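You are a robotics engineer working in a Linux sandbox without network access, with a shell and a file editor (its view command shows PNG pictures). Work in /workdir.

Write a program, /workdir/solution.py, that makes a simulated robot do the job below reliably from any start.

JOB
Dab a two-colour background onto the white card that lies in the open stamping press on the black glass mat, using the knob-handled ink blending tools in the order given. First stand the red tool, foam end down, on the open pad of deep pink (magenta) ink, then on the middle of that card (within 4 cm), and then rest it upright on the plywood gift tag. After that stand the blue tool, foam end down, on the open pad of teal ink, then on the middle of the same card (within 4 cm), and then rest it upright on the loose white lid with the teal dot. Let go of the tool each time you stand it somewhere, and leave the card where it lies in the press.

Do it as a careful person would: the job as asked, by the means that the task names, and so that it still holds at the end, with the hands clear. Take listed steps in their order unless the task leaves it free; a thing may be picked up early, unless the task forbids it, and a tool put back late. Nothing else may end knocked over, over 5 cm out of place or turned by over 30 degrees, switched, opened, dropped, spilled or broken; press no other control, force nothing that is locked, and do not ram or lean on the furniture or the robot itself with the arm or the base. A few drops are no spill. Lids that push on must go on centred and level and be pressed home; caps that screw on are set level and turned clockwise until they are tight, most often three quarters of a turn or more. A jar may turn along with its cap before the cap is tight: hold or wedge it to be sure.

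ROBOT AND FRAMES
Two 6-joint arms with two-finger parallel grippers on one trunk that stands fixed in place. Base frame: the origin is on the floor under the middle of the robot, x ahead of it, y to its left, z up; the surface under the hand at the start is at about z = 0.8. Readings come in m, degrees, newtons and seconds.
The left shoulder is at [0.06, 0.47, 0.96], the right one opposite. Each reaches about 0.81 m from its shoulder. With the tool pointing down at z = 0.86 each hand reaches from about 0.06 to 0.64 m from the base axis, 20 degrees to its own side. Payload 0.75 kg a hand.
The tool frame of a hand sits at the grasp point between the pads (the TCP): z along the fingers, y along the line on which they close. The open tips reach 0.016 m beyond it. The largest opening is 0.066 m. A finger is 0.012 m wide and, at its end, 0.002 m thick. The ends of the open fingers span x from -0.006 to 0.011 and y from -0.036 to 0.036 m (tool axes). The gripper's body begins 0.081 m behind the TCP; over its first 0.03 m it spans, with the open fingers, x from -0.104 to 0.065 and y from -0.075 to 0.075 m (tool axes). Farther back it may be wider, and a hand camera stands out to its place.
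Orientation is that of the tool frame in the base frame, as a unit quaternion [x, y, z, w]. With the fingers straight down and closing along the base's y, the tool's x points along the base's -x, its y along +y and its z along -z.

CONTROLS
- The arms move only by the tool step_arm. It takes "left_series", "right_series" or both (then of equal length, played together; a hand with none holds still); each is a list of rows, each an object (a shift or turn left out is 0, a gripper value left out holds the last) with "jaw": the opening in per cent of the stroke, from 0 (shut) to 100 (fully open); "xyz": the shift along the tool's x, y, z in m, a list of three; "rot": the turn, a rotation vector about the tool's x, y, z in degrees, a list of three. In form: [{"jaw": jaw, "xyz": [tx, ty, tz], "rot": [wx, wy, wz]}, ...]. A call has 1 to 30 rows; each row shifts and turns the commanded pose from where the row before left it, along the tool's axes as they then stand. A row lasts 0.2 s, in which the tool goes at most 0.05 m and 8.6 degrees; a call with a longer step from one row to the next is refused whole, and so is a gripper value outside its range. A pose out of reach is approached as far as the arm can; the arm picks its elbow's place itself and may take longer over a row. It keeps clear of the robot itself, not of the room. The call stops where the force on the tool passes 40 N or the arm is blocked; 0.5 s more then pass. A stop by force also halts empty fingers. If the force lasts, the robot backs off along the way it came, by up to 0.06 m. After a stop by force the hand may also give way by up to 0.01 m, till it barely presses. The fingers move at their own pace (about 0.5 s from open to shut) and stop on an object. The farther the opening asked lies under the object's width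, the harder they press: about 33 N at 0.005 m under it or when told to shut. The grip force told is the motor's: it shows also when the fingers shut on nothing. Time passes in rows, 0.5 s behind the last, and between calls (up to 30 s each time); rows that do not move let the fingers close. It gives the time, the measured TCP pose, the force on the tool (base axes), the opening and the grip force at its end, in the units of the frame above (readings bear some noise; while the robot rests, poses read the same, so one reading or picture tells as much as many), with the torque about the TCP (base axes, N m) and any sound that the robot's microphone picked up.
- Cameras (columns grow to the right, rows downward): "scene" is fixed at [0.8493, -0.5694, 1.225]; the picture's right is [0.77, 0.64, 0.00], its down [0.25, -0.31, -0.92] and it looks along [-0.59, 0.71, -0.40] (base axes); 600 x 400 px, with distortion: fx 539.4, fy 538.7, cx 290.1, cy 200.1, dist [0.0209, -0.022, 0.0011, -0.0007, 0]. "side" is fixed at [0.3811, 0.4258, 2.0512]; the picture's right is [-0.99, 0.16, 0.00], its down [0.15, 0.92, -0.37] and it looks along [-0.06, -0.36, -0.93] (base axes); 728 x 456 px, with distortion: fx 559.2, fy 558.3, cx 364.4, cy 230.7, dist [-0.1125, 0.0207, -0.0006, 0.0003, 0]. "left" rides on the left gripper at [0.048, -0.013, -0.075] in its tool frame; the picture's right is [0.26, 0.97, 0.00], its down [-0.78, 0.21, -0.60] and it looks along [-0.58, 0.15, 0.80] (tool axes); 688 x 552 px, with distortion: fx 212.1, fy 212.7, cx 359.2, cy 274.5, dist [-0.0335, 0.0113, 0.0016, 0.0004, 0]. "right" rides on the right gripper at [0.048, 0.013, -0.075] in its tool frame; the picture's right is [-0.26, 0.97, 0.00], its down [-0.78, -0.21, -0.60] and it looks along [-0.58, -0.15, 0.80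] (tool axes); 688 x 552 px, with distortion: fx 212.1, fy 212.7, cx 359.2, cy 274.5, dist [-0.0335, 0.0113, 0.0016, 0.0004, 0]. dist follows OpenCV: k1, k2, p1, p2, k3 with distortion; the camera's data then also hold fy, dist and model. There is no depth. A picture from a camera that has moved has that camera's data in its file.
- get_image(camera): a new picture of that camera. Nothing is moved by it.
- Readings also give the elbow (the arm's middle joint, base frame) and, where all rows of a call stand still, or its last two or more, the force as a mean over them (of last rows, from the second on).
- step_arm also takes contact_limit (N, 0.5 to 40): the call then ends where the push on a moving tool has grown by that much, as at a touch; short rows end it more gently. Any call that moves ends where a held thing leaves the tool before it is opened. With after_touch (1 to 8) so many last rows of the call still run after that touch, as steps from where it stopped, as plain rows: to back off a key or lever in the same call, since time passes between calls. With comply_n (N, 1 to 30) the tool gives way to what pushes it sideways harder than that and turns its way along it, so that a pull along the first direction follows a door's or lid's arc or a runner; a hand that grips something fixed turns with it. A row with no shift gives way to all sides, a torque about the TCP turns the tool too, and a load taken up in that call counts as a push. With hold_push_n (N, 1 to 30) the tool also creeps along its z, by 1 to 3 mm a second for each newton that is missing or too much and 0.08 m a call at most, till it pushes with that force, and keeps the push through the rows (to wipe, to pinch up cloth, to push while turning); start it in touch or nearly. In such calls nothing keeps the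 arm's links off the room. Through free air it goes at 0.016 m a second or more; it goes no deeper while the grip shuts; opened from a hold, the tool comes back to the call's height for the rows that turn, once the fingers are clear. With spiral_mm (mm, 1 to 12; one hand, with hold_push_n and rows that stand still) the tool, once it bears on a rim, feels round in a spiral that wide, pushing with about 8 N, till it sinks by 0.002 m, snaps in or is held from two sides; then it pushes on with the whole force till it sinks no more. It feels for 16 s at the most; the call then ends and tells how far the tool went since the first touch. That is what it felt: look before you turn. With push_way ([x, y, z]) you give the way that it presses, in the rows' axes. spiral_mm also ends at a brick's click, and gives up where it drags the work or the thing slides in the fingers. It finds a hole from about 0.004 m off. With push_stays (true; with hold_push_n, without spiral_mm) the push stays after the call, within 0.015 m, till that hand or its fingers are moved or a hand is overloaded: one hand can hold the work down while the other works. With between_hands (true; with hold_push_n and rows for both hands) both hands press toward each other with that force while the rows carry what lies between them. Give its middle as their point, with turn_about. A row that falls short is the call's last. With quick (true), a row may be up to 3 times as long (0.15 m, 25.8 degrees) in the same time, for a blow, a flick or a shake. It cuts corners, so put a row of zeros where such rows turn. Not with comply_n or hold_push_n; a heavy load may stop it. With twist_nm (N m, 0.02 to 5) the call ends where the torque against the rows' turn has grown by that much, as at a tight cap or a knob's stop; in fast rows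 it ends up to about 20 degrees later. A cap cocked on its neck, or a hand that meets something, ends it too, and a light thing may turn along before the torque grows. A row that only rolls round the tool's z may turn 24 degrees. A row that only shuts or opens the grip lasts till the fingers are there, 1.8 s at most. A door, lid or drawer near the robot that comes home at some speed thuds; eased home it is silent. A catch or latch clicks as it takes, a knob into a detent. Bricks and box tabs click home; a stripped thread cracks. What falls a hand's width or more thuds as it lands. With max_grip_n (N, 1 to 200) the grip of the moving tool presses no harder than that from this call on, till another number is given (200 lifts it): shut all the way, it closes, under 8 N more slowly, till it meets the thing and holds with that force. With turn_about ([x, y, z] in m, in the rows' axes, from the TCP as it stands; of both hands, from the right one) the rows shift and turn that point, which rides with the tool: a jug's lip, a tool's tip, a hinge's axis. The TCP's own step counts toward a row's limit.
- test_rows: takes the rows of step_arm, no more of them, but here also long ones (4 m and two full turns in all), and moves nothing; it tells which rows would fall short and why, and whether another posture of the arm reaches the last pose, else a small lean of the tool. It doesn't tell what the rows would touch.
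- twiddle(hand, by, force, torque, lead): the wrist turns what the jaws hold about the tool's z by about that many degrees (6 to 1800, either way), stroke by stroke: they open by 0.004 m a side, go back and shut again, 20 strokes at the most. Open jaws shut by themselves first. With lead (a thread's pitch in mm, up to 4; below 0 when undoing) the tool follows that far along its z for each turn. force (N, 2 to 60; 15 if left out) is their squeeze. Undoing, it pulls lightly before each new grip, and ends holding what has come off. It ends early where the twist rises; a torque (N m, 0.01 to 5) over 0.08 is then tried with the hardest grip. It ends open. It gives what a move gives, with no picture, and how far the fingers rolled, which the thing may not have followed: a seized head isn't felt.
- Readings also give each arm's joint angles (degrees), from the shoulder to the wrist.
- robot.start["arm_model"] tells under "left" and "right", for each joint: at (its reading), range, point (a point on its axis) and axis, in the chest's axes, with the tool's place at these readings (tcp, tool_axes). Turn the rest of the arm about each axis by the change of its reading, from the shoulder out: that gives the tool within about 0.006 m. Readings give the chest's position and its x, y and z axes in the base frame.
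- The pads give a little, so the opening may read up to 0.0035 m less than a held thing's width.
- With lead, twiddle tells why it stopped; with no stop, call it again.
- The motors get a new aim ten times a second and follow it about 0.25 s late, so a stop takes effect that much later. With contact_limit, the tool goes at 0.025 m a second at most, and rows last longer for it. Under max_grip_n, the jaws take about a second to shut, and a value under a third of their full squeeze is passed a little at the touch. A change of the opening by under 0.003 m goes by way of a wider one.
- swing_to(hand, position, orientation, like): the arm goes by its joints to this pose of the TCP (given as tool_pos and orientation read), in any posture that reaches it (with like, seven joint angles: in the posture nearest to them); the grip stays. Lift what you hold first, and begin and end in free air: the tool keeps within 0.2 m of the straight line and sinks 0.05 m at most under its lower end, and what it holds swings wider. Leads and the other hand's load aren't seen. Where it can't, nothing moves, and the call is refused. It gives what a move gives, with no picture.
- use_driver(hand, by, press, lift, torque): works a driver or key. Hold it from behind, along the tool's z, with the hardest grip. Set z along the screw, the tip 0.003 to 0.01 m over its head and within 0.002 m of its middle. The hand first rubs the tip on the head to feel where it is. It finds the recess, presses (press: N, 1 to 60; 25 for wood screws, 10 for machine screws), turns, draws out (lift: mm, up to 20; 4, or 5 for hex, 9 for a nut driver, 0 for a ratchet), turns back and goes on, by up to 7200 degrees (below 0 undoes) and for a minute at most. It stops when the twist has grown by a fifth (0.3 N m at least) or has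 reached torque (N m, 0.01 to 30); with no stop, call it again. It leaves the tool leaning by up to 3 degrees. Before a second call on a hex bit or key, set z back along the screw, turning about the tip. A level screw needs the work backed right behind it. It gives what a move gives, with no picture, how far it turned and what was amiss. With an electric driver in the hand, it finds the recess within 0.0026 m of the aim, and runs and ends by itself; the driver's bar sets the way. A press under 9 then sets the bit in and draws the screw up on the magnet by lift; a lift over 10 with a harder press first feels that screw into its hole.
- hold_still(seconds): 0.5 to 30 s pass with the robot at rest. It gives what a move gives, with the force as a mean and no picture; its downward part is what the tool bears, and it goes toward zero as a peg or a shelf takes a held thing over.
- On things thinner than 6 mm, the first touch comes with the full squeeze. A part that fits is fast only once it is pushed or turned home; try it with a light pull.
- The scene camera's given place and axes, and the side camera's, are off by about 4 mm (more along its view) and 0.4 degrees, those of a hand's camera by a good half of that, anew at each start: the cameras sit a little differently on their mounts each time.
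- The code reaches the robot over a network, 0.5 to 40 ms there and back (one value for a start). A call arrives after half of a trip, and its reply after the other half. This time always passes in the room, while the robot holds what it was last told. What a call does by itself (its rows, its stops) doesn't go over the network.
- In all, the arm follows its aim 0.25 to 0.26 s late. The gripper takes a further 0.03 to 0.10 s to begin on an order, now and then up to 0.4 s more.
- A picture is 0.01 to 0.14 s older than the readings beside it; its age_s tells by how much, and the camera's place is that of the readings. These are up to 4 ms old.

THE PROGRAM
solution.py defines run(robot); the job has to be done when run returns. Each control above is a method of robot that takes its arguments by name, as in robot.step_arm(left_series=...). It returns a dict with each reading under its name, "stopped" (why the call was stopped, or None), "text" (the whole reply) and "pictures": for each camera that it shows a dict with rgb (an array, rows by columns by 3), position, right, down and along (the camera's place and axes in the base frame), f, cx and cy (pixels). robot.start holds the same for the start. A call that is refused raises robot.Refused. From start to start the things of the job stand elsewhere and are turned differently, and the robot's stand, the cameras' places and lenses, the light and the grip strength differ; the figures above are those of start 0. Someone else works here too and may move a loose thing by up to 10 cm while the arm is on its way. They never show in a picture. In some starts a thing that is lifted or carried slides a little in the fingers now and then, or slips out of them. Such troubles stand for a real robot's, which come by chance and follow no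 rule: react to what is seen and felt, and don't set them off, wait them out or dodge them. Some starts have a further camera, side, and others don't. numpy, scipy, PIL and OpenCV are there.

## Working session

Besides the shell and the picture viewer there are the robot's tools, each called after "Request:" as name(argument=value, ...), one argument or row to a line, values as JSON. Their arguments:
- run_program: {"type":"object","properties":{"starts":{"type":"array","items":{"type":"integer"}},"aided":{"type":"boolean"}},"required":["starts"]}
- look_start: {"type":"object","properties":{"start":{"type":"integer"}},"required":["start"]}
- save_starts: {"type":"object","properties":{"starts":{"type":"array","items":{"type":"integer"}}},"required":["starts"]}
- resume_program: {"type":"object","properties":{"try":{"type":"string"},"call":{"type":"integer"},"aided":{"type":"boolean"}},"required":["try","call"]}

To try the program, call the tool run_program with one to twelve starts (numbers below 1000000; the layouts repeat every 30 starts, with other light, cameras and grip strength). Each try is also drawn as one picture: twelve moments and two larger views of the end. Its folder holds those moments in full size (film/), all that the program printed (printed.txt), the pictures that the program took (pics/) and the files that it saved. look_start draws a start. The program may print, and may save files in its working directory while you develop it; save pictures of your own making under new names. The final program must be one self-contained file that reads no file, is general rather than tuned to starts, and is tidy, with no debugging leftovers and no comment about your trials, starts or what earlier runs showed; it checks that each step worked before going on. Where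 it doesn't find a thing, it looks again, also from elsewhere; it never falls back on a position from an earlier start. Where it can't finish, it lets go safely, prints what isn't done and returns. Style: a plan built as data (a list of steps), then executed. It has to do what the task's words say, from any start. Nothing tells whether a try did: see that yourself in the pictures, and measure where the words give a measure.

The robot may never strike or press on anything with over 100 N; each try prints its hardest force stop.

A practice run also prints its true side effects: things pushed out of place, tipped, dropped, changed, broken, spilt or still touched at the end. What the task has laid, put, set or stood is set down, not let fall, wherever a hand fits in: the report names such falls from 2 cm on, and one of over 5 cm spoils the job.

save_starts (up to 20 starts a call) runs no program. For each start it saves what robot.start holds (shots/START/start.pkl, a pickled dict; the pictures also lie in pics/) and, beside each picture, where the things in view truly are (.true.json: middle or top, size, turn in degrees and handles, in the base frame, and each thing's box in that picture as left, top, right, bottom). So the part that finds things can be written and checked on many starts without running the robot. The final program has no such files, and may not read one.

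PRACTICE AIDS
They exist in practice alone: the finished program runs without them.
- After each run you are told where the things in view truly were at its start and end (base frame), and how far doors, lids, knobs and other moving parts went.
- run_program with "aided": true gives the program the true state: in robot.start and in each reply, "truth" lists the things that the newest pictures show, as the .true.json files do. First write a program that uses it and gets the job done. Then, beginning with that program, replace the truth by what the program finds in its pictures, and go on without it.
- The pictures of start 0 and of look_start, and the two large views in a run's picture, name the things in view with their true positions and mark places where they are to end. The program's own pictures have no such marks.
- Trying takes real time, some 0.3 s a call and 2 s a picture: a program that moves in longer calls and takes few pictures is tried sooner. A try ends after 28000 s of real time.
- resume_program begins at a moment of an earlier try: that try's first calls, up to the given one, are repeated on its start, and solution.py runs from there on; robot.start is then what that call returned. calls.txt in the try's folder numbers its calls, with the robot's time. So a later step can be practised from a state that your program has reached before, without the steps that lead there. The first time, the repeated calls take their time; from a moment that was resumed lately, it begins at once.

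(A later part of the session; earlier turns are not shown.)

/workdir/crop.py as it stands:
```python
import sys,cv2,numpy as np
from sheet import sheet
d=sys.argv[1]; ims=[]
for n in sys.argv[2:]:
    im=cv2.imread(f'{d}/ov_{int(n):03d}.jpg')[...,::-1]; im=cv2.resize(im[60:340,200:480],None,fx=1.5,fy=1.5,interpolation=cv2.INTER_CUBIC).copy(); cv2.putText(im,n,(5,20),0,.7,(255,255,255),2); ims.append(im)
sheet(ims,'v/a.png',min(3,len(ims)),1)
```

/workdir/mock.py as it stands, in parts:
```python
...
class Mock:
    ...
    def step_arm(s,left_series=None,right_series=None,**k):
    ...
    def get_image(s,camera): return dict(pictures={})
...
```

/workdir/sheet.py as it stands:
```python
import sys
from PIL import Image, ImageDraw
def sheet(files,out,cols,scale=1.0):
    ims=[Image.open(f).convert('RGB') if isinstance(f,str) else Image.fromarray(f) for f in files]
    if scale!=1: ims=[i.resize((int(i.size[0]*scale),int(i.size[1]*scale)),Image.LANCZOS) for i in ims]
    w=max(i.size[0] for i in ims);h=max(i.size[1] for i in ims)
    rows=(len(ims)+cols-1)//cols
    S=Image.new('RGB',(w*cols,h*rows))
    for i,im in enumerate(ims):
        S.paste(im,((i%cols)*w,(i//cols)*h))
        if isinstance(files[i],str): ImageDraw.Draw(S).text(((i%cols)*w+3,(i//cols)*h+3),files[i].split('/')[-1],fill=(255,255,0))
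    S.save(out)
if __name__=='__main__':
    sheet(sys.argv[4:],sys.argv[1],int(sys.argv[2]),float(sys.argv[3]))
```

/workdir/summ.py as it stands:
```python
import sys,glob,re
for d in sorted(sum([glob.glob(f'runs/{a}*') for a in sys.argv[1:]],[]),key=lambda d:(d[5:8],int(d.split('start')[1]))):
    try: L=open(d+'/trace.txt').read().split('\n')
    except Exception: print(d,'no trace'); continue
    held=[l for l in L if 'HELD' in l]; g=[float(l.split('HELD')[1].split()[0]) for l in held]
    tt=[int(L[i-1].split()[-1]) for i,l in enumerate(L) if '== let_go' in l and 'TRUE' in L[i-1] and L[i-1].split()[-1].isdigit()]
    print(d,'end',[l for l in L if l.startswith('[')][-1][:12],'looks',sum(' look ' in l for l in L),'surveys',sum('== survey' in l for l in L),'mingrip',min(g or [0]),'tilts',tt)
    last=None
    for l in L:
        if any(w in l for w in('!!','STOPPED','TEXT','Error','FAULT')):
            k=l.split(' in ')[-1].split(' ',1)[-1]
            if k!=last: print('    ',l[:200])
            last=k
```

```bash
cd /workdir; python3 summ.py 020 | cut -c1-150 | head -60; head -75 runs/020_start31266/trace.txt | cut -c1-250
```

```text
runs/020_start62 end [131 179.7]  looks 54 surveys 3 mingrip 0.93 tilts []
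runs/020_start95 end [128 172.7]  looks 53 surveys 3 mingrip 0.9 tilts []
runs/020_start128 end [135 179.9]  looks 56 surveys 3 mingrip 0.9 tilts []
runs/020_start161 end [128 167.6]  looks 52 surveys 3 mingrip 0.9 tilts []
runs/020_start194 end [131 178.2]  looks 53 surveys 3 mingrip 0.85 tilts []
runs/020_start227 end [128 166.8]  looks 53 surveys 3 mingrip 0.84 tilts []
runs/020_start2600 end [137 189.8]  looks 56 surveys 3 mingrip 0.85 tilts []
runs/020_start2933 end [134 177.9]  looks 55 surveys 3 mingrip 0.92 tilts []
runs/020_start31266 end [526 860.5]  looks 253 surveys 41 mingrip 0.89 tilts []
     [ 54  73.2] !! Setback in stand the red tool has not stayed upright on the card
     [197 316.4] !! Setback in pick_up cannot line up with the red tool
     [471 763.8] !! Setback in pick_up the fingers have missed the red tool
     [498 811.2] !! Setback in survey cannot find the red tool
runs/020_start47599 end [132 176.2]  looks 54 surveys 3 mingrip 0.86 tilts []
runs/020_start583932 end [130 179.6]  looks 54 surveys 3 mingrip 0.89 tilts []
runs/020_start920265 end [129 172.7]  looks 54 surveys 3 mingrip 0.9 tilts []
[  2   3.2] == survey pink pad teal pad lid card red tool blue tool tag
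[  3   4.5] go [0.357, 0.173, 1.04] [5. 0.] err [ 1.  -1.  -0.8] [ 0.2 -0. ] e 72 F [-2.1, 2.4, -8.7] w 0.0661
[  4   4.5] look [-1.1  2.2  0.5] [ 0.1  0.4 -3.1] pink*0.98/0.7 teal*0.98/1.0 red *1.00/1.0 blue*1.00/1.0  FOUND pink pad,teal pad,red tool,blue tool 
[  5   9.3] go [0.414, 0.116, 1.04] [30.  0.] err [-0.6  0.6 -3.3] [-0.4  0.1] e 78 F [1.9, -1.3, 6.1] w 0.0661
[  6   9.3] look [-2.2  2.9  2.4] [-1.2 -1.7 -3.6] pink*0.86/1.0 red *0.96/1.0 card*0.93/0.7 tag*0.98/1.0  FOUND card,tag CARD [-30.6  20. ]
[  7  13.3] go [0.263, 0.013, 1.02] [12.  0.] err [-0.5  1.4 -2.9] [-0.3 -0.2] e 61 F [-8.0, 19.0, -7.6] w 0.0661
[  8  13.3] look [-0.7  2.5  4.3] [-1.3 -0.   1.5] pink*0.91/0.9 teal*0.89/0.9 card*0.89/0.5 red *0.95/1.0 tag*1.00/1.0 lid*1.00/1.0  FOUND lid CARD [-30.8  20.8]
[  8  13.3] == stand red tool pink pad
[  8  13.3] == pick_up red tool pink pad
[  9  17.2] go [0.423, 0.152, 0.924] [31.4  4.1] err [-0.2 -0.9 -0.8] [-0.   0.1] e 97 F [2.5, -3.0, 6.6] w 0.0661
[ 10  17.2] look [-2.2  3.3  4.5] [ 0.2 -2.5 -3.3] pink*1.00/1.0 lid*1.00/0.5 card*0.90/0.7 red *0.98/1.0 tag*1.00/0.9   CARD [-30.8  20.8]
[ 11  19.4] go [0.441, 0.138, 0.882] [31.   7.2] err [ 1.9 -1.   0.9] [ 0.2 -0.2] e 94 F [-11.7, 9.7, 2.2] w 0.0661
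[ 12  19.4] look [-2.3  3.1  4.8] [-0.4 -2.1 -3.2] pink*1.00/0.7 lid*1.00/0.3 card*0.93/0.6 red *1.00/1.0 tag*0.88/0.3   CARD [-30.8  20.7]
[ 13  21.4] go [0.451, 0.129, 0.861] [30.8  7.4] err [ 1.6 -1.3  1.5] [ 0.1 -0. ] e 91 F [-9.5, 9.1, 3.1] w 0.0661
[ 14  21.4] look [-2.6  3.   5. ] [-0.4 -1.8 -3.2] pink*1.00/0.6 lid*1.00/0.2 card*0.86/0.6 red *0.98/1.0   CARD [-30.8  20.8]
[ 15  23.2] jaws (50, 42, 35, 0) 0.0209 33.0
[ 16  24.9] go [0.453, 0.126, 0.888] [31.2  7.4] err [-2.4  0.4 -2.5] [-0.7  0.1] e 90 F [-1.8, 0.9, -10.5] w 0.0209
[ 17  24.9] look [-2.3  3.   4.9] [-0.5 -1.8 -3.2] pink*0.96/1.0 lid*1.00/0.3 card*1.00/0.3 tag*0.91/0.6 HELD 0.98 knob [ 7.9  1.1 -1.7] axis 28 tilt [-0.7  2. ] footz 0.8207  CARD [-30.8  20.8]
[ 17  24.9] == hover pink pad
[ 18  27.6] go [0.407, 0.037, 0.916] [28.  10.1] err [-1.8  1.3 -0.2] [ 0.2 -0. ] e 76 F [-11.6, 15.4, -3.2] w 0.0209
[ 19  27.6] look [-2.   2.9  5. ] [-0.7 -0.6 -0.9] pink*1.00/0.8 lid*0.95/0.8 card*0.92/0.6 tag*0.97/1.0 HELD 0.95 knob [ 7.2  1.4 -1.5] axis 29 tilt [ 0.8 -0.9] footz 0.8544  CARD [-30.9  21. ]
[ 20  29.4] go [0.419, 0.019, 0.894] [29.3 10.4] err [-0.3 -1.  -1.2] [0.1 0.1] e 72 F [2.4, -2.8, 5.1] w 0.0209
[ 21  29.4] look [-2.   2.9  5. ] [-0.5 -1.3 -0.8] pink*1.00/0.8 lid*1.00/0.6 card*0.96/0.5 tag*0.97/1.0 HELD 0.92 knob [ 6.9  2.  -1.3] axis 30 tilt [ 0.8 -0.7] footz 0.8308  CARD [-30.9  21.5]
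[ 22  31.2] go [0.418, 0.02, 0.885] [30.4 10.7] err [ 0.1 -1.  -0.1] [-0.3 -0. ] e 74 F [1.3, -3.5, 6.7] w 0.0209
[ 23  32.9] go [0.418, 0.02, 0.876] [30.4 10.7] err [ 0.7 -1.6  2.8] [ 0.4 -0. ] e 74 F [4.9, -5.9, 9.9] w 0.0209
[ 24  34.4] go [0.418, 0.02, 0.872] [30.4 10.7] err [ 2.1 -3.   6.6] [ 1.5 -0.1] e 75 F [7.2, -9.2, 14.7] w 0.0209
[ 25  34.4] look [-1.8  3.2  5.1] [-0.4 -1.5  0.1] pink*0.99/0.8 lid*1.00/0.5 card*0.92/0.5 tag*0.98/1.0 HELD 0.89 knob [ 6.9  1.8 -1.4] axis 32 tilt [ 0.1 -0.2] footz 0.8175  CARD [-30.9  22. ]
[ 25  34.4] == let_go
[ 26  36.3] jaws (42, 60, 100) 0.0658 0.0
[ 27  38.6] go [0.395, 0.048, 0.938] [30.5 11. ] err [-2.2  1.2 -1.5] [-0.3  0. ] e 81 F [9.5, -13.4, -3.4] w 0.0658
[ 27  38.6] lag [ 0.1  0.2 -0.4 -0.2  0.2  0.   0.1 -0.2  0.3  0. ]
[ 28  38.6] look [-1.7  3.2  5. ] [-1.9  0.   0.5] pink*0.99/0.8 lid*1.00/0.9 card*0.92/0.6 red *0.92/1.0 tag*0.97/0.7   CARD [-30.9  22. ]
[ 28  38.6] == stand red tool card
[ 28  38.6] == pick_up red tool card
[ 29  40.2] go [0.396, 0.053, 0.942] [33.1  6.3] err [ 0.8 -1.5  2.4] [0.4 0.3] e 83 F [11.8, -14.5, 0.3] w 0.0658
[ 30  40.2] look [-2.   3.3  4.8] [-1.4  0.3 -0.1] pink*1.00/0.9 lid*0.98/0.7 card*0.83/0.8 red *0.91/1.0 tag*0.97/1.0   CARD [-31.  22.]
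[ 31  42.7] go [0.414, 0.029, 0.896] [33.   6.7] err [ 3.  -0.2  2.7] [ 0.9 -0.4] e 79 F [-11.0, 13.5, 1.7] w 0.0658
[ 32  42.7] look [-1.9  3.3  4.9] [-0.9 -0.6 -0.5] pink*1.00/0.8 lid*1.00/0.5 card*0.94/0.5 red *0.87/1.0 tag*0.97/1.0   CARD [-31.  22.]
[ 33  44.7] go [0.42, 0.021, 0.876] [33.   6.6] err [ 2.  -0.3  0.4] [ 0.1 -0. ] e 77 F [-10.8, 14.5, 1.6] w 0.0658
[ 34  44.7] look [-1.7  3.4  4.9] [-0.8 -1.   0.4] pink*0.96/0.8 lid*1.00/0.5 card*0.94/0.4 red *0.92/1.0 tag*0.97/0.9   CARD [-31.  22.]
[ 35  46.6] jaws (50, 42, 35, 0) 0.0203 32.9
[ 36  48.3] go [0.422, 0.018, 0.902] [33.1  6.6] err [-0.2 -0.1 -0.6] [-0.2  0. ] e 74 F [-0.5, 2.5, -9.1] w 0.0203
[ 37  48.3] look [-2.   3.1  4.9] [-1.1 -0.5 -0.5] pink*1.00/0.6 lid*1.00/0.5 card*0.96/0.6 tag*0.97/1.0 HELD 0.90 knob [ 7.6  1.7 -4. ] axis 31 tilt [-1.2  1.4] footz 0.8414  CARD [-31.  22.]
[ 37  48.3] == hover card
[ 38  52.0] go [0.626, 0.161, 0.912] [32.5  5.8] err [-0.9 -1.   0.7] [ 0.2 -0.2] e 49 F [-24.1, 12.9, -2.6] w 0.0203
[ 39  52.0] look [-1.6  2.8  5.2] [ 5.7  0.2 -3.9] card*0.86/0.5 HELD 0.95 knob [ 6.5  1.7 -2.7] axis 32 tilt [ 0.9 -1.1] footz 0.8488  CARD [-31.  22.]
[ 40  54.1] go [0.67, 0.183, 0.888] [34.2  4.3] err [-1.4  1.1 -2.5] [-0.7 -0.1] e 40 F [6.5, -3.3, 5.1] w 0.0203
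[ 41  54.1] look [-1.8  2.6  5. ] [ 4.3  0.6 -3.2] card*0.88/0.3 HELD 0.98 knob [ 6.8  1.9 -2.8] axis 33 tilt [ 0.7 -0.1] footz 0.8219  CARD [-31.  22.]
[ 42  55.9] go [0.671, 0.182, 0.878] [34.2  4.6] err [3.1 0.7 3.4] [ 0.5 -0.3] e 39 F [-20.8, 8.3, 1.7] w 0.0203
[ 43  57.8] go [0.671, 0.182, 0.869] [34.2  4.6] err [ 0.3 -3.3  2.7] [0.7 0.2] e 40 F [14.3, -7.6, 7.1] w 0.0203
[ 44  59.3] go [0.671, 0.182, 0.865] [34.2  4.6] err [ 0.1 -3.2  6.3] [0.6 0. ] e 40 F [18.6, -10.9, 9.5] w 0.0203
[ 45  59.3] look [-1.8  2.7  5. ] [ 3.8  0.5 -3. ] card*1.00/0.2 HELD 0.98 knob [ 6.6  1.7 -3.1] axis 32 tilt [-0.5  0.4] footz 0.8085  CARD [-31.   21.9]
[ 45  59.3] == let_go
[ 46  61.2] jaws (42, 60, 100) 0.0661 0.0
[ 47  63.6] go [0.634, 0.199, 0.929] [33.4  4.8] err [-0.8  0.6 -0.9] [-0.2 -0.1] e 53 F [24.2, -11.3, -1.8] w 0.0661
[ 47  63.6] lag [-0.   0.2  0.3 -0.1  0.2  0.1  0.1 -0.1  0.2  0.3]
[ 48  63.6] look [-2.2  2.4  5. ] [ 4.6  0.3 -4.5] card*0.90/0.8 red :0.08/1.0   CARD [-31.   21.3]
[ 48  63.6] == survey red tool
[ 49  67.4] go [0.357, 0.173, 1.04] [5. 0.] err [ 0.  -0.5 -1.3] [-0.2 -0.1] e 72 F [11.3, -11.3, 2.6] w 0.0661
[ 50  67.4] look [-1.4  1.7  5. ] [-4.5  3.  -1.8] pink*0.98/0.7 teal*0.99/1.0 lid*1.00/0.6 card*0.92/0.5 red :0.00/0.2 blue*1.00/1.0   CARD [-31.   21.3]
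[ 51  70.0] go [0.414, 0.116, 1.04] [30.  0.] err [ 0.1 -1.6  0.3] [-0.   0.1] e 77 F [4.0, -2.4, 6.6] w 0.0661
[ 52  70.0] look [-2.2  3.1  4.1] [ 0.3  1.4 -1.3] pink*0.87/1.0 lid*1.00/0.5 card*0.93/0.7 red :0.22/1.0 tag*0.98/1.0   CARD [-31.   21.1]
[ 53  73.2] go [0.263, 0.013, 1.02] [12.  0.] err [-0.2  1.8 -1.2] [-0.3 -0.1] e 60 F [-7.1, 17.0, -6.5] w 0.0661
[ 54  73.2] look [-0.9  2.5  4.9] [-5.8 -0.7  1.7] pink*0.91/0.9 teal*0.95/0.9 lid*1.00/1.0 card*0.88/0.5 red *0.60/0.4 tag*1.00/1.0   CARD [-31.   21.1]
[ 54  73.2] !! Setback in stand the red tool has not stayed upright on the card
[ 54  73.2] == recover
[ 55  74.4] jaws (100, 100) 0.0661 0.0
[ 56  75.7] go [0.263, 0.014, 1.024] [11.7 -0.1] err [-0.3  0.2 -1. ] [-0.1  0.1] e 59 F [-8.2, 17.9, -7.8] w 0.0661
[ 57  75.7] look [-0.9  2.5  4.9] [-6.5 -0.9  2.5] pink*0.92/0.9 teal*0.92/0.9 lid*1.00/1.0 card*0.89/0.6 red :0.54/0.5 tag*1.00/1.0   CARD [-31.   21.1]
[ 57  75.7] == stand red tool card
[ 57  75.7] == pick_up red tool card
[ 58  81.0] go [0.666, 0.226, 0.929] [44.6  2.4] err [ 0.1 -0.3  5.9] [0.8 0.5] e 60 F [-20.1, 6.8, 0.2] w 0.0661
[ 59  81.0] look [-3.4  3.1  3.6] [ 1.7  2.5 -2.2] card*0.78/0.5 red :0.29/1.0   CARD [-31.   21.2]
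[ 60  83.5] go [0.64, 0.236, 0.971] [45.4  2.9] err [-1.2  0.7 -0.3] [-0.   0.2] e 67 F [21.0, -8.8, -2.0] w 0.0661
[ 61  83.5] look [-3.2  2.7  3.9] [ 3.  -1.1 -4.4] card*0.76/0.5 red :0.26/1.0   CARD [-31.  21.]
```

View /workdir/runs/020_start31266/film.png

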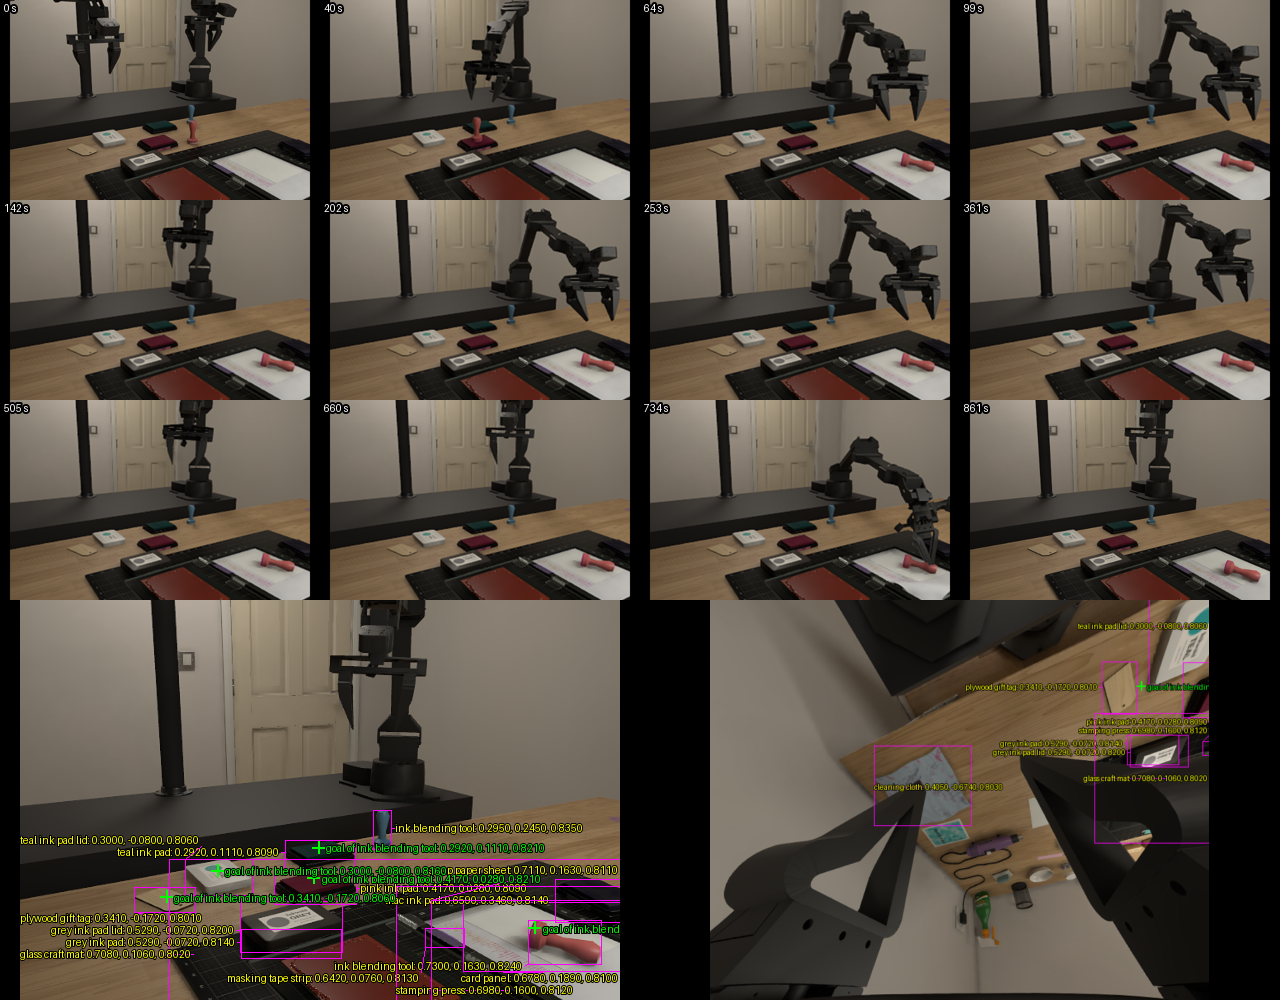

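```bash
cd /workdir && python3 crop.py runs/020_start31266 39 41 45 48 59 61; sed -n 40,49p runs/020_start31266/calls.txt | cut -c1-300; ls runs/020_start31266/film; sed -n 1,42p runs/020_start2933/trace.txt | cut -c1-230
```

```text
40 54.1 s step_arm
41 54.1 s get_image
42 55.9 s step_arm
43 57.8 s step_arm
44 59.3 s step_arm
45 59.4 s get_image
46 61.2 s step_arm
47 63.6 s step_arm
48 63.6 s get_image
49 67.4 s step_arm
00_0s.png
01_40s.png
02_64s.png
03_99s.png
04_142s.png
05_202s.png
06_253s.png
07_361s.png
08_505s.png
09_660s.png
10_734s.png
11_861s.png
[  2   3.4] == survey pink pad teal pad lid card red tool blue tool tag
[  3   4.7] go [0.357, 0.173, 1.04] [5. 0.] err [-0.4  0.8 -4. ] [-0.8  0.1] e 72 F [13.3, -11.7, 3.9] w 0.0659
[  4   4.7] look [-2.6  1.3  0.3] [0.1 1.6 2.1] pink*1.00/1.0 teal*0.99/1.0 red *1.00/1.0 blue*1.00/1.0  FOUND pink pad,teal pad,red tool,blue tool 
[  5   9.3] go [0.413, 0.117, 1.04] [30.  0.] err [-0.4  0.6 -2.3] [-0.2  0.1] e 78 F [0.9, -1.4, 6.3] w 0.0659
[  6   9.3] look [-3.7  2.2 -0.3] [0.7 2.2 0.1] pink*0.96/1.0 teal*1.00/0.1 red *1.00/0.8 lid*1.00/0.7 card*0.91/0.8 tag*1.00/1.0  FOUND lid,card,tag CARD [-31.3  21.9]
[  6   9.3] == stand red tool pink pad
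[  6   9.3] == pick_up red tool pink pad
[  7  13.3] go [0.39, 0.16, 0.924] [29.   8.3] err [ 0.8 -2.  -0.2] [ 0.2 -0.2] e 101 F [1.1, -1.7, 7.1] w 0.0659
[  8  13.3] look [-3.   2.1  2. ] [2.3 2.4 3.6] pink*0.93/0.9 teal*1.00/0.7 lid*1.00/1.0 card*0.86/0.6 red *0.95/1.0   CARD [-31.4  22.1]
[  9  15.6] go [0.403, 0.138, 0.876] [29.4  7.3] err [ 0.6 -0.2  1.5] [-0.1 -0. ] e 100 F [-8.6, 10.2, 3.2] w 0.0659
[ 10  15.6] look [-2.9  1.9  2.5] [2.1 2.2 2.8] pink*1.00/0.7 teal*1.00/0.5 lid*1.00/0.2 card*0.70/0.5 red *0.98/1.0   CARD [-31.4  21.3]
[ 11  17.6] go [0.411, 0.129, 0.855] [29.3  6.9] err [-0.4 -0.1  0.4] [0.2 0. ] e 98 F [-7.9, 10.0, 4.4] w 0.0659
[ 12  17.6] look [-2.8  2.   2.5] [2.1 1.9 2.5] pink:0.00/0.6 teal*1.00/0.4 lid*1.00/0.2 card*0.80/0.4 red *0.98/1.0   CARD [-31.5  20.7]
[ 13  19.4] jaws (50, 42, 35, 0) 0.0199 19.5
[ 14  21.1] go [0.411, 0.127, 0.881] [29.7  6.4] err [-0.7 -1.1  1.2] [ 0.1 -0.2] e 97 F [-0.1, -0.1, -9.6] w 0.0199
[ 15  21.1] look [-3.4  0.6  9.3] [-3.5 -0.2  1.5] pink*0.53/0.5 teal*1.00/0.4 lid*1.00/0.6 card*1.00/0.2 tag*1.00/0.3 HELD 0.97 knob [ 2.8 -0.1 -2.3] axis 31 tilt [-2.  -0.8] footz 0.8248  CARD [-31.5  20.7]
[ 15  21.1] == hover pink pad
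[ 16  23.4] go [0.428, 0.072, 0.909] [28.7  2.6] err [ 0.8 -0.3  1. ] [0.2 0.1] e 80 F [-11.0, 12.9, -1.8] w 0.0199
[ 17  23.4] look [-3.4  1.2  7.5] [0.2 2.4 2.9] pink:0.43/0.8 teal*1.00/0.1 lid*1.00/0.6 card*1.00/0.4 tag*0.99/1.0 HELD 1.00 knob [ 4.1 -0.7 -1.8] axis 29 tilt [-1.2  0.6] footz 0.8534  CARD [-31.4  20.6]
[ 18  25.6] go [0.427, 0.125, 0.908] [27.9  2.1] err [-0.6  0.5  0.8] [ 0.  -0.2] e 90 F [13.1, -11.8, -2.4] w 0.0199
[ 19  25.6] look [-3.3  1.5  7.3] [-1.3  2.   3. ] pink*1.00/0.9 teal*1.00/0.3 lid*1.00/0.5 card*1.00/0.2 tag*0.98/1.0 HELD 1.00 knob [ 3.5 -0.7 -2.6] axis 30 tilt [ 0.9 -0.3] footz 0.8538 FOUND pink pad CARD [-31.4  20.9]
[ 20  27.5] go [0.434, 0.141, 0.908] [28.9  2.8] err [-0.  -0.2  0.2] [-0.   0.2] e 92 F [12.0, -11.7, -3.1] w 0.0199
[ 21  27.5] look [-3.3  1.5  7.1] [-1.7  2.7  3.1] pink*0.99/1.0 teal*1.00/0.2 lid*1.00/0.4 card*1.00/0.2 tag*0.99/1.0 HELD 0.92 knob [ 3.7 -0.6 -2.6] axis 29 tilt [-0.5 -0. ] footz 0.8522  CARD [-31.4  20.9]
[ 22  29.9] go [0.407, 0.063, 0.887] [28.  2.] err [ 0.2 -0.1  0.2] [ 0.1 -0.1] e 83 F [2.0, -1.8, 6.3] w 0.0199
[ 23  29.9] look [-3.4  1.7  6.9] [1.4 1.2 2.4] pink*0.98/0.7 teal*1.00/0.3 lid*1.00/0.7 card*1.00/0.3 tag*1.00/0.5 HELD 0.95 knob [ 3.  -0.6 -2.5] axis 31 tilt [ 1.4 -0.2] footz 0.8317  CARD [-31.3  20.7]
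[ 24  31.8] go [0.401, 0.065, 0.879] [29.1  3.1] err [ 0.5 -0.2 -0.2] [-0.1  0. ] e 86 F [12.6, -13.3, -4.3] w 0.0199
[ 25  33.6] go [0.401, 0.065, 0.87] [29.1  3.1] err [-0.2 -1.3  2.7] [ 0.4 -0.2] e 87 F [2.5, -2.2, 8.0] w 0.0199
[ 26  35.1] go [0.401, 0.065, 0.866] [29.1  3.1] err [ 0.4 -2.4  6.5] [0.8 0.2] e 87 F [-1.3, -1.7, 12.2] w 0.0199
[ 27  35.1] look [-3.2  1.9  7.1] [2.  1.3 2.3] pink*0.86/0.9 teal*1.00/0.4 lid*1.00/0.7 card*1.00/0.4 HELD 0.92 knob [ 2.8 -0.8 -2.4] axis 32 tilt [ 0.3 -0.5] footz 0.8165  CARD [-31.1  20.6]
[ 27  35.1] == let_go
[ 28  36.8] jaws (42, 60, 100) 0.0659 0.0
[ 29  39.1] go [0.379, 0.091, 0.934] [29.2  3.3] err [ 0.5 -0.1 -0.2] [0.2 0. ] e 91 F [9.5, -14.1, -3.2] w 0.0659
[ 29  39.1] lag [-0.1  0.1  0.2 -0.1  0.1  0.1  0.2 -0.1  0.1 -0.1]
[ 30  39.1] look [-3.4  1.8  6.5] [-0.7  1.2  2.9] pink*0.99/0.9 teal*0.98/0.6 lid*0.99/1.0 card*0.98/0.5 red *0.91/1.0 tag*1.00/0.3   CARD [-30.9  20.8]
[ 30  39.1] == stand red tool card
[ 30  39.1] == pick_up red tool card
[ 31  41.1] go [0.371, 0.101, 0.933] [38.6  5.6] err [ 1.6 -0.   1.9] [ 0. -0.] e 102 F [11.1, -11.7, -1.7] w 0.0659
[ 32  41.1] look [-3.4  1.9  6.7] [0.1 2.  3.4] pink*0.97/0.9 teal*1.00/0.6 lid*0.99/1.0 card*0.98/0.6 red *0.87/1.0 tag*1.00/0.8   CARD [-31.2  20.6]
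[ 33  43.5] go [0.393, 0.074, 0.891] [38.7  5.6] err [ 0.1 -0.4  0.4] [ 0.1 -0.1] e 97 F [-8.6, 11.0, 2.9] w 0.0659
[ 34  43.5] look [-3.2  1.8  6.9] [1.7 3.1 3.4] pink*0.99/0.8 teal*1.00/0.4 lid*1.00/0.8 card*0.98/0.5 red *0.95/1.0 tag*1.00/0.5   CARD [-31.3  20.7]
[ 35  45.3] go [0.401, 0.062, 0.873] [38.8  5.5] err [-0.1 -0.3 -0.5] [ 0.3 -0. ] e 94 F [-8.2, 10.5, 3.9] w 0.0659
[ 36  45.3] look [-3.1  1.9  6.8] [2.5 3.5 3.9] pink*0.99/0.8 teal*1.00/0.3 lid*1.00/0.7 card*0.96/0.5 red *0.92/1.0 tag*1.00/0.3   CARD [-31.2  20.8]
```

View /workdir/v/a.png

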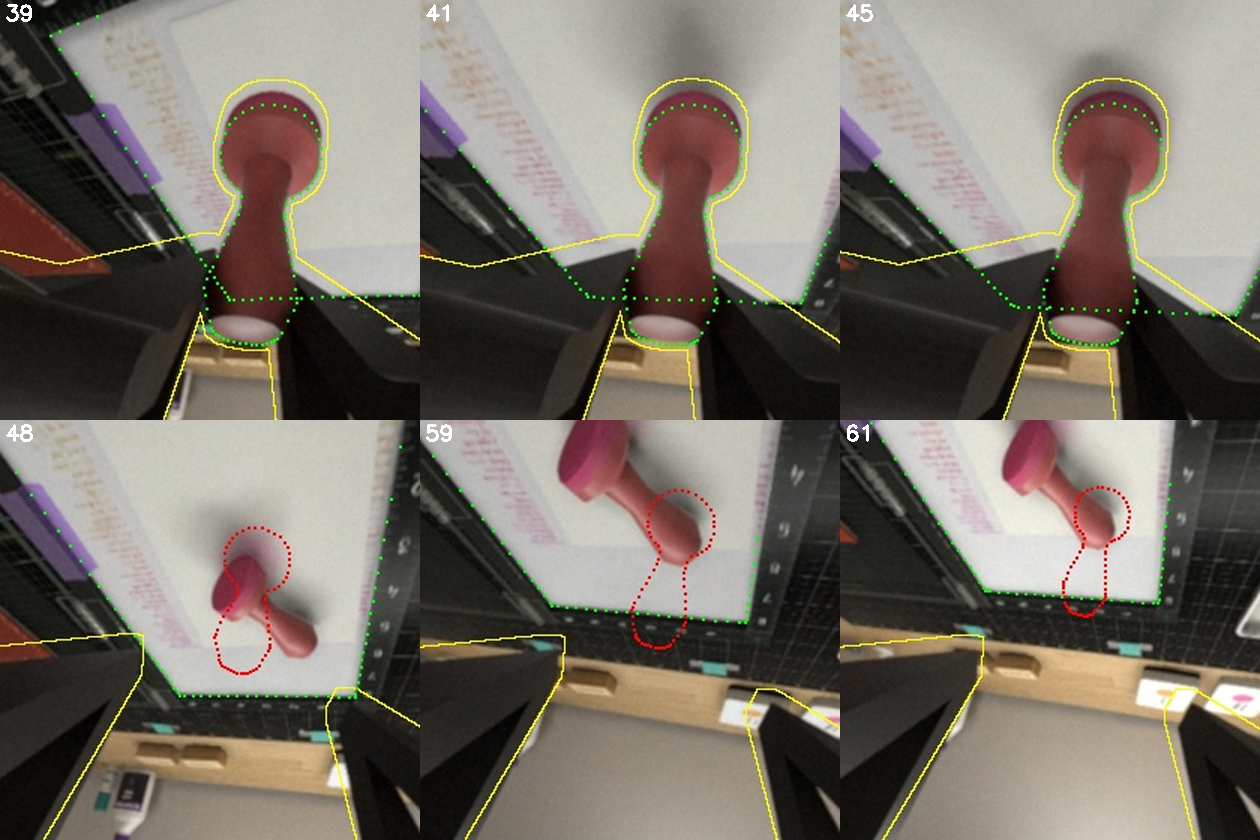

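```bash
cd /workdir && cp solution.py v/good_020.py && cat > rel.py <<'E'
import numpy as np
def show(robot,tag,r):
    p=robot.get_image(camera='left')
    t=[t for t in p.get('truth',[]) if 'blending' in t['name']]
    print(tag,r['t'],r['left_tool_pos'],r['left_width'],r['left_grasp_force'],r['left_contact_force'],[(x['centre'],x.get('tilt')) for x in t])
def run(robot):
    show(robot,'start',robot.start)
    show(robot,'open',robot.step_arm(left_series=[{'jaw':42},{'jaw':60},{'jaw':100}]))
    show(robot,'wait',robot.hold_still(seconds=1))
E
cp rel.py solution.py
```

```text
(no output)
```

Request:
resume_program(
  try="runs/020_start31266",
  call=44,
  aided=true,
)

```text
start 31266: the program ran to its end; ended at 62 s after 5 calls; force stops 0; side effects: dauber tipped; picture: runs/021_start31266/film.png
truly, at the start (base frame, m): ink blending tool middle [0.451, 0.131, 0.835], turned -110.0 degrees; pink ink pad middle [0.417, 0.028, 0.809], turned 3.0 degrees; card panel middle [0.667, 0.184, 0.81], its own corners [[0.596, 0.236, 0.81], [0.598, 0.127, 0.81], [0.739, 0.131, 0.81], [0.737, 0.24, 0.81]], 100% lying open; plywood gift tag middle [0.341, -0.172, 0.801], turned -160.0 degrees; ink blending tool middle [0.295, 0.245, 0.835], turned -132.0 degrees; teal ink pad middle [0.292, 0.111, 0.809], turned 180.0 degrees; teal ink pad lid middle [0.3, -0.08, 0.806], turned -90.0 degrees; grey ink pad lid middle [0.529, -0.072, 0.82], turned 2.0 degrees; grey ink pad middle [0.529, -0.072, 0.814], turned 2.0 degrees; background stamp middle [0.67, -0.064, 0.817], turned -89.0 degrees; masking tape strip middle [0.642, 0.076, 0.813], turned -90.0 degrees; lilac ink pad middle [0.659, 0.346, 0.814], turned -105.0 degrees; stamping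 press lid middle [0.699, -0.046, 0.812], turned to 181.0 degrees (shut 0.0, open 181.0); foam pad middle [0.699, -0.055, 0.807], its own corners [[0.586, 0.023, 0.807], [0.594, -0.143, 0.806], [0.812, -0.133, 0.807], [0.804, 0.033, 0.807]], 100% lying open; spare card panel middle [0.62, -0.35, 0.8], its own corners [[0.553, -0.293, 0.8], [0.547, -0.4, 0.8], [0.687, -0.408, 0.8], [0.693, -0.3, 0.8]], 100% lying open
truly, at the end (base frame, m): ink blending tool middle [0.697, 0.197, 0.824], turned -62.0 degrees; pink ink pad middle [0.417, 0.028, 0.809], turned 3.0 degrees; card panel middle [0.667, 0.184, 0.81], its own corners [[0.596, 0.237, 0.81], [0.598, 0.128, 0.81], [0.739, 0.131, 0.81], [0.737, 0.24, 0.81]], 100% lying open; plywood gift tag middle [0.341, -0.172, 0.801], turned -160.0 degrees; ink blending tool middle [0.295, 0.245, 0.835], turned -132.0 degrees; teal ink pad middle [0.292, 0.111, 0.809], turned 180.0 degrees; teal ink pad lid middle [0.3, -0.08, 0.806], turned -90.0 degrees; scrap paper sheet middle [0.698, 0.163, 0.809], its own corners [[0.589, 0.245, 0.809], [0.59, 0.079, 0.809], [0.807, 0.08, 0.809], [0.806, 0.246, 0.809]], 100% lying open; stamping press middle [0.698, 0.16, 0.812], turned -90.0 degrees; glass craft mat middle [0.708, 0.106, 0.802], turned -90.0 degrees; masking tape strip middle [0.642, 0.076, 0.813], turned -90.0 degrees; lilac ink pad middle [0.659, 0.346, 0.814], turned -105.0 degrees; lilac ink pad lid middle [0.778, 0.355, 0.811], turned -91.0 degrees; bar magnet middle [0.897, 0.22, 0.807], turned -86.0 degrees; stamping press lid middle [0.699, -0.046, 0.812], turned to 181.0 degrees (shut 0.0, open 181.0); foam pad middle [0.699, -0.055, 0.807], its own corners [[0.586, 0.023, 0.807], [0.594, -0.143, 0.806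], [0.812, -0.133, 0.807], [0.804, 0.033, 0.807]], 100% lying open
truly, parts that move: stamping press lid turns from 0 (shut) to 181 (open) degrees: 181 at the start, 181 to 181 on the way, 181 at the end
start 59.3 [0.6714, 0.1781, 0.8717] 0.0203 33.0 [19.0, -12.8, 9.5] [([0.668, 0.182, 0.845], 2), ([0.295, 0.245, 0.835], 0)]
open 60.7 [0.6693, 0.1829, 0.8633] 0.0661 0.1 [1.7, -1.5, 4.0] [([0.697, 0.197, 0.824], 94), ([0.295, 0.245, 0.835], 0)]
wait 62.3 [0.6692, 0.1831, 0.8628] 0.0661 0.0 [2.1, -1.9, 4.5] [([0.697, 0.197, 0.824], 95), ([0.295, 0.245, 0.835], 0)]
```

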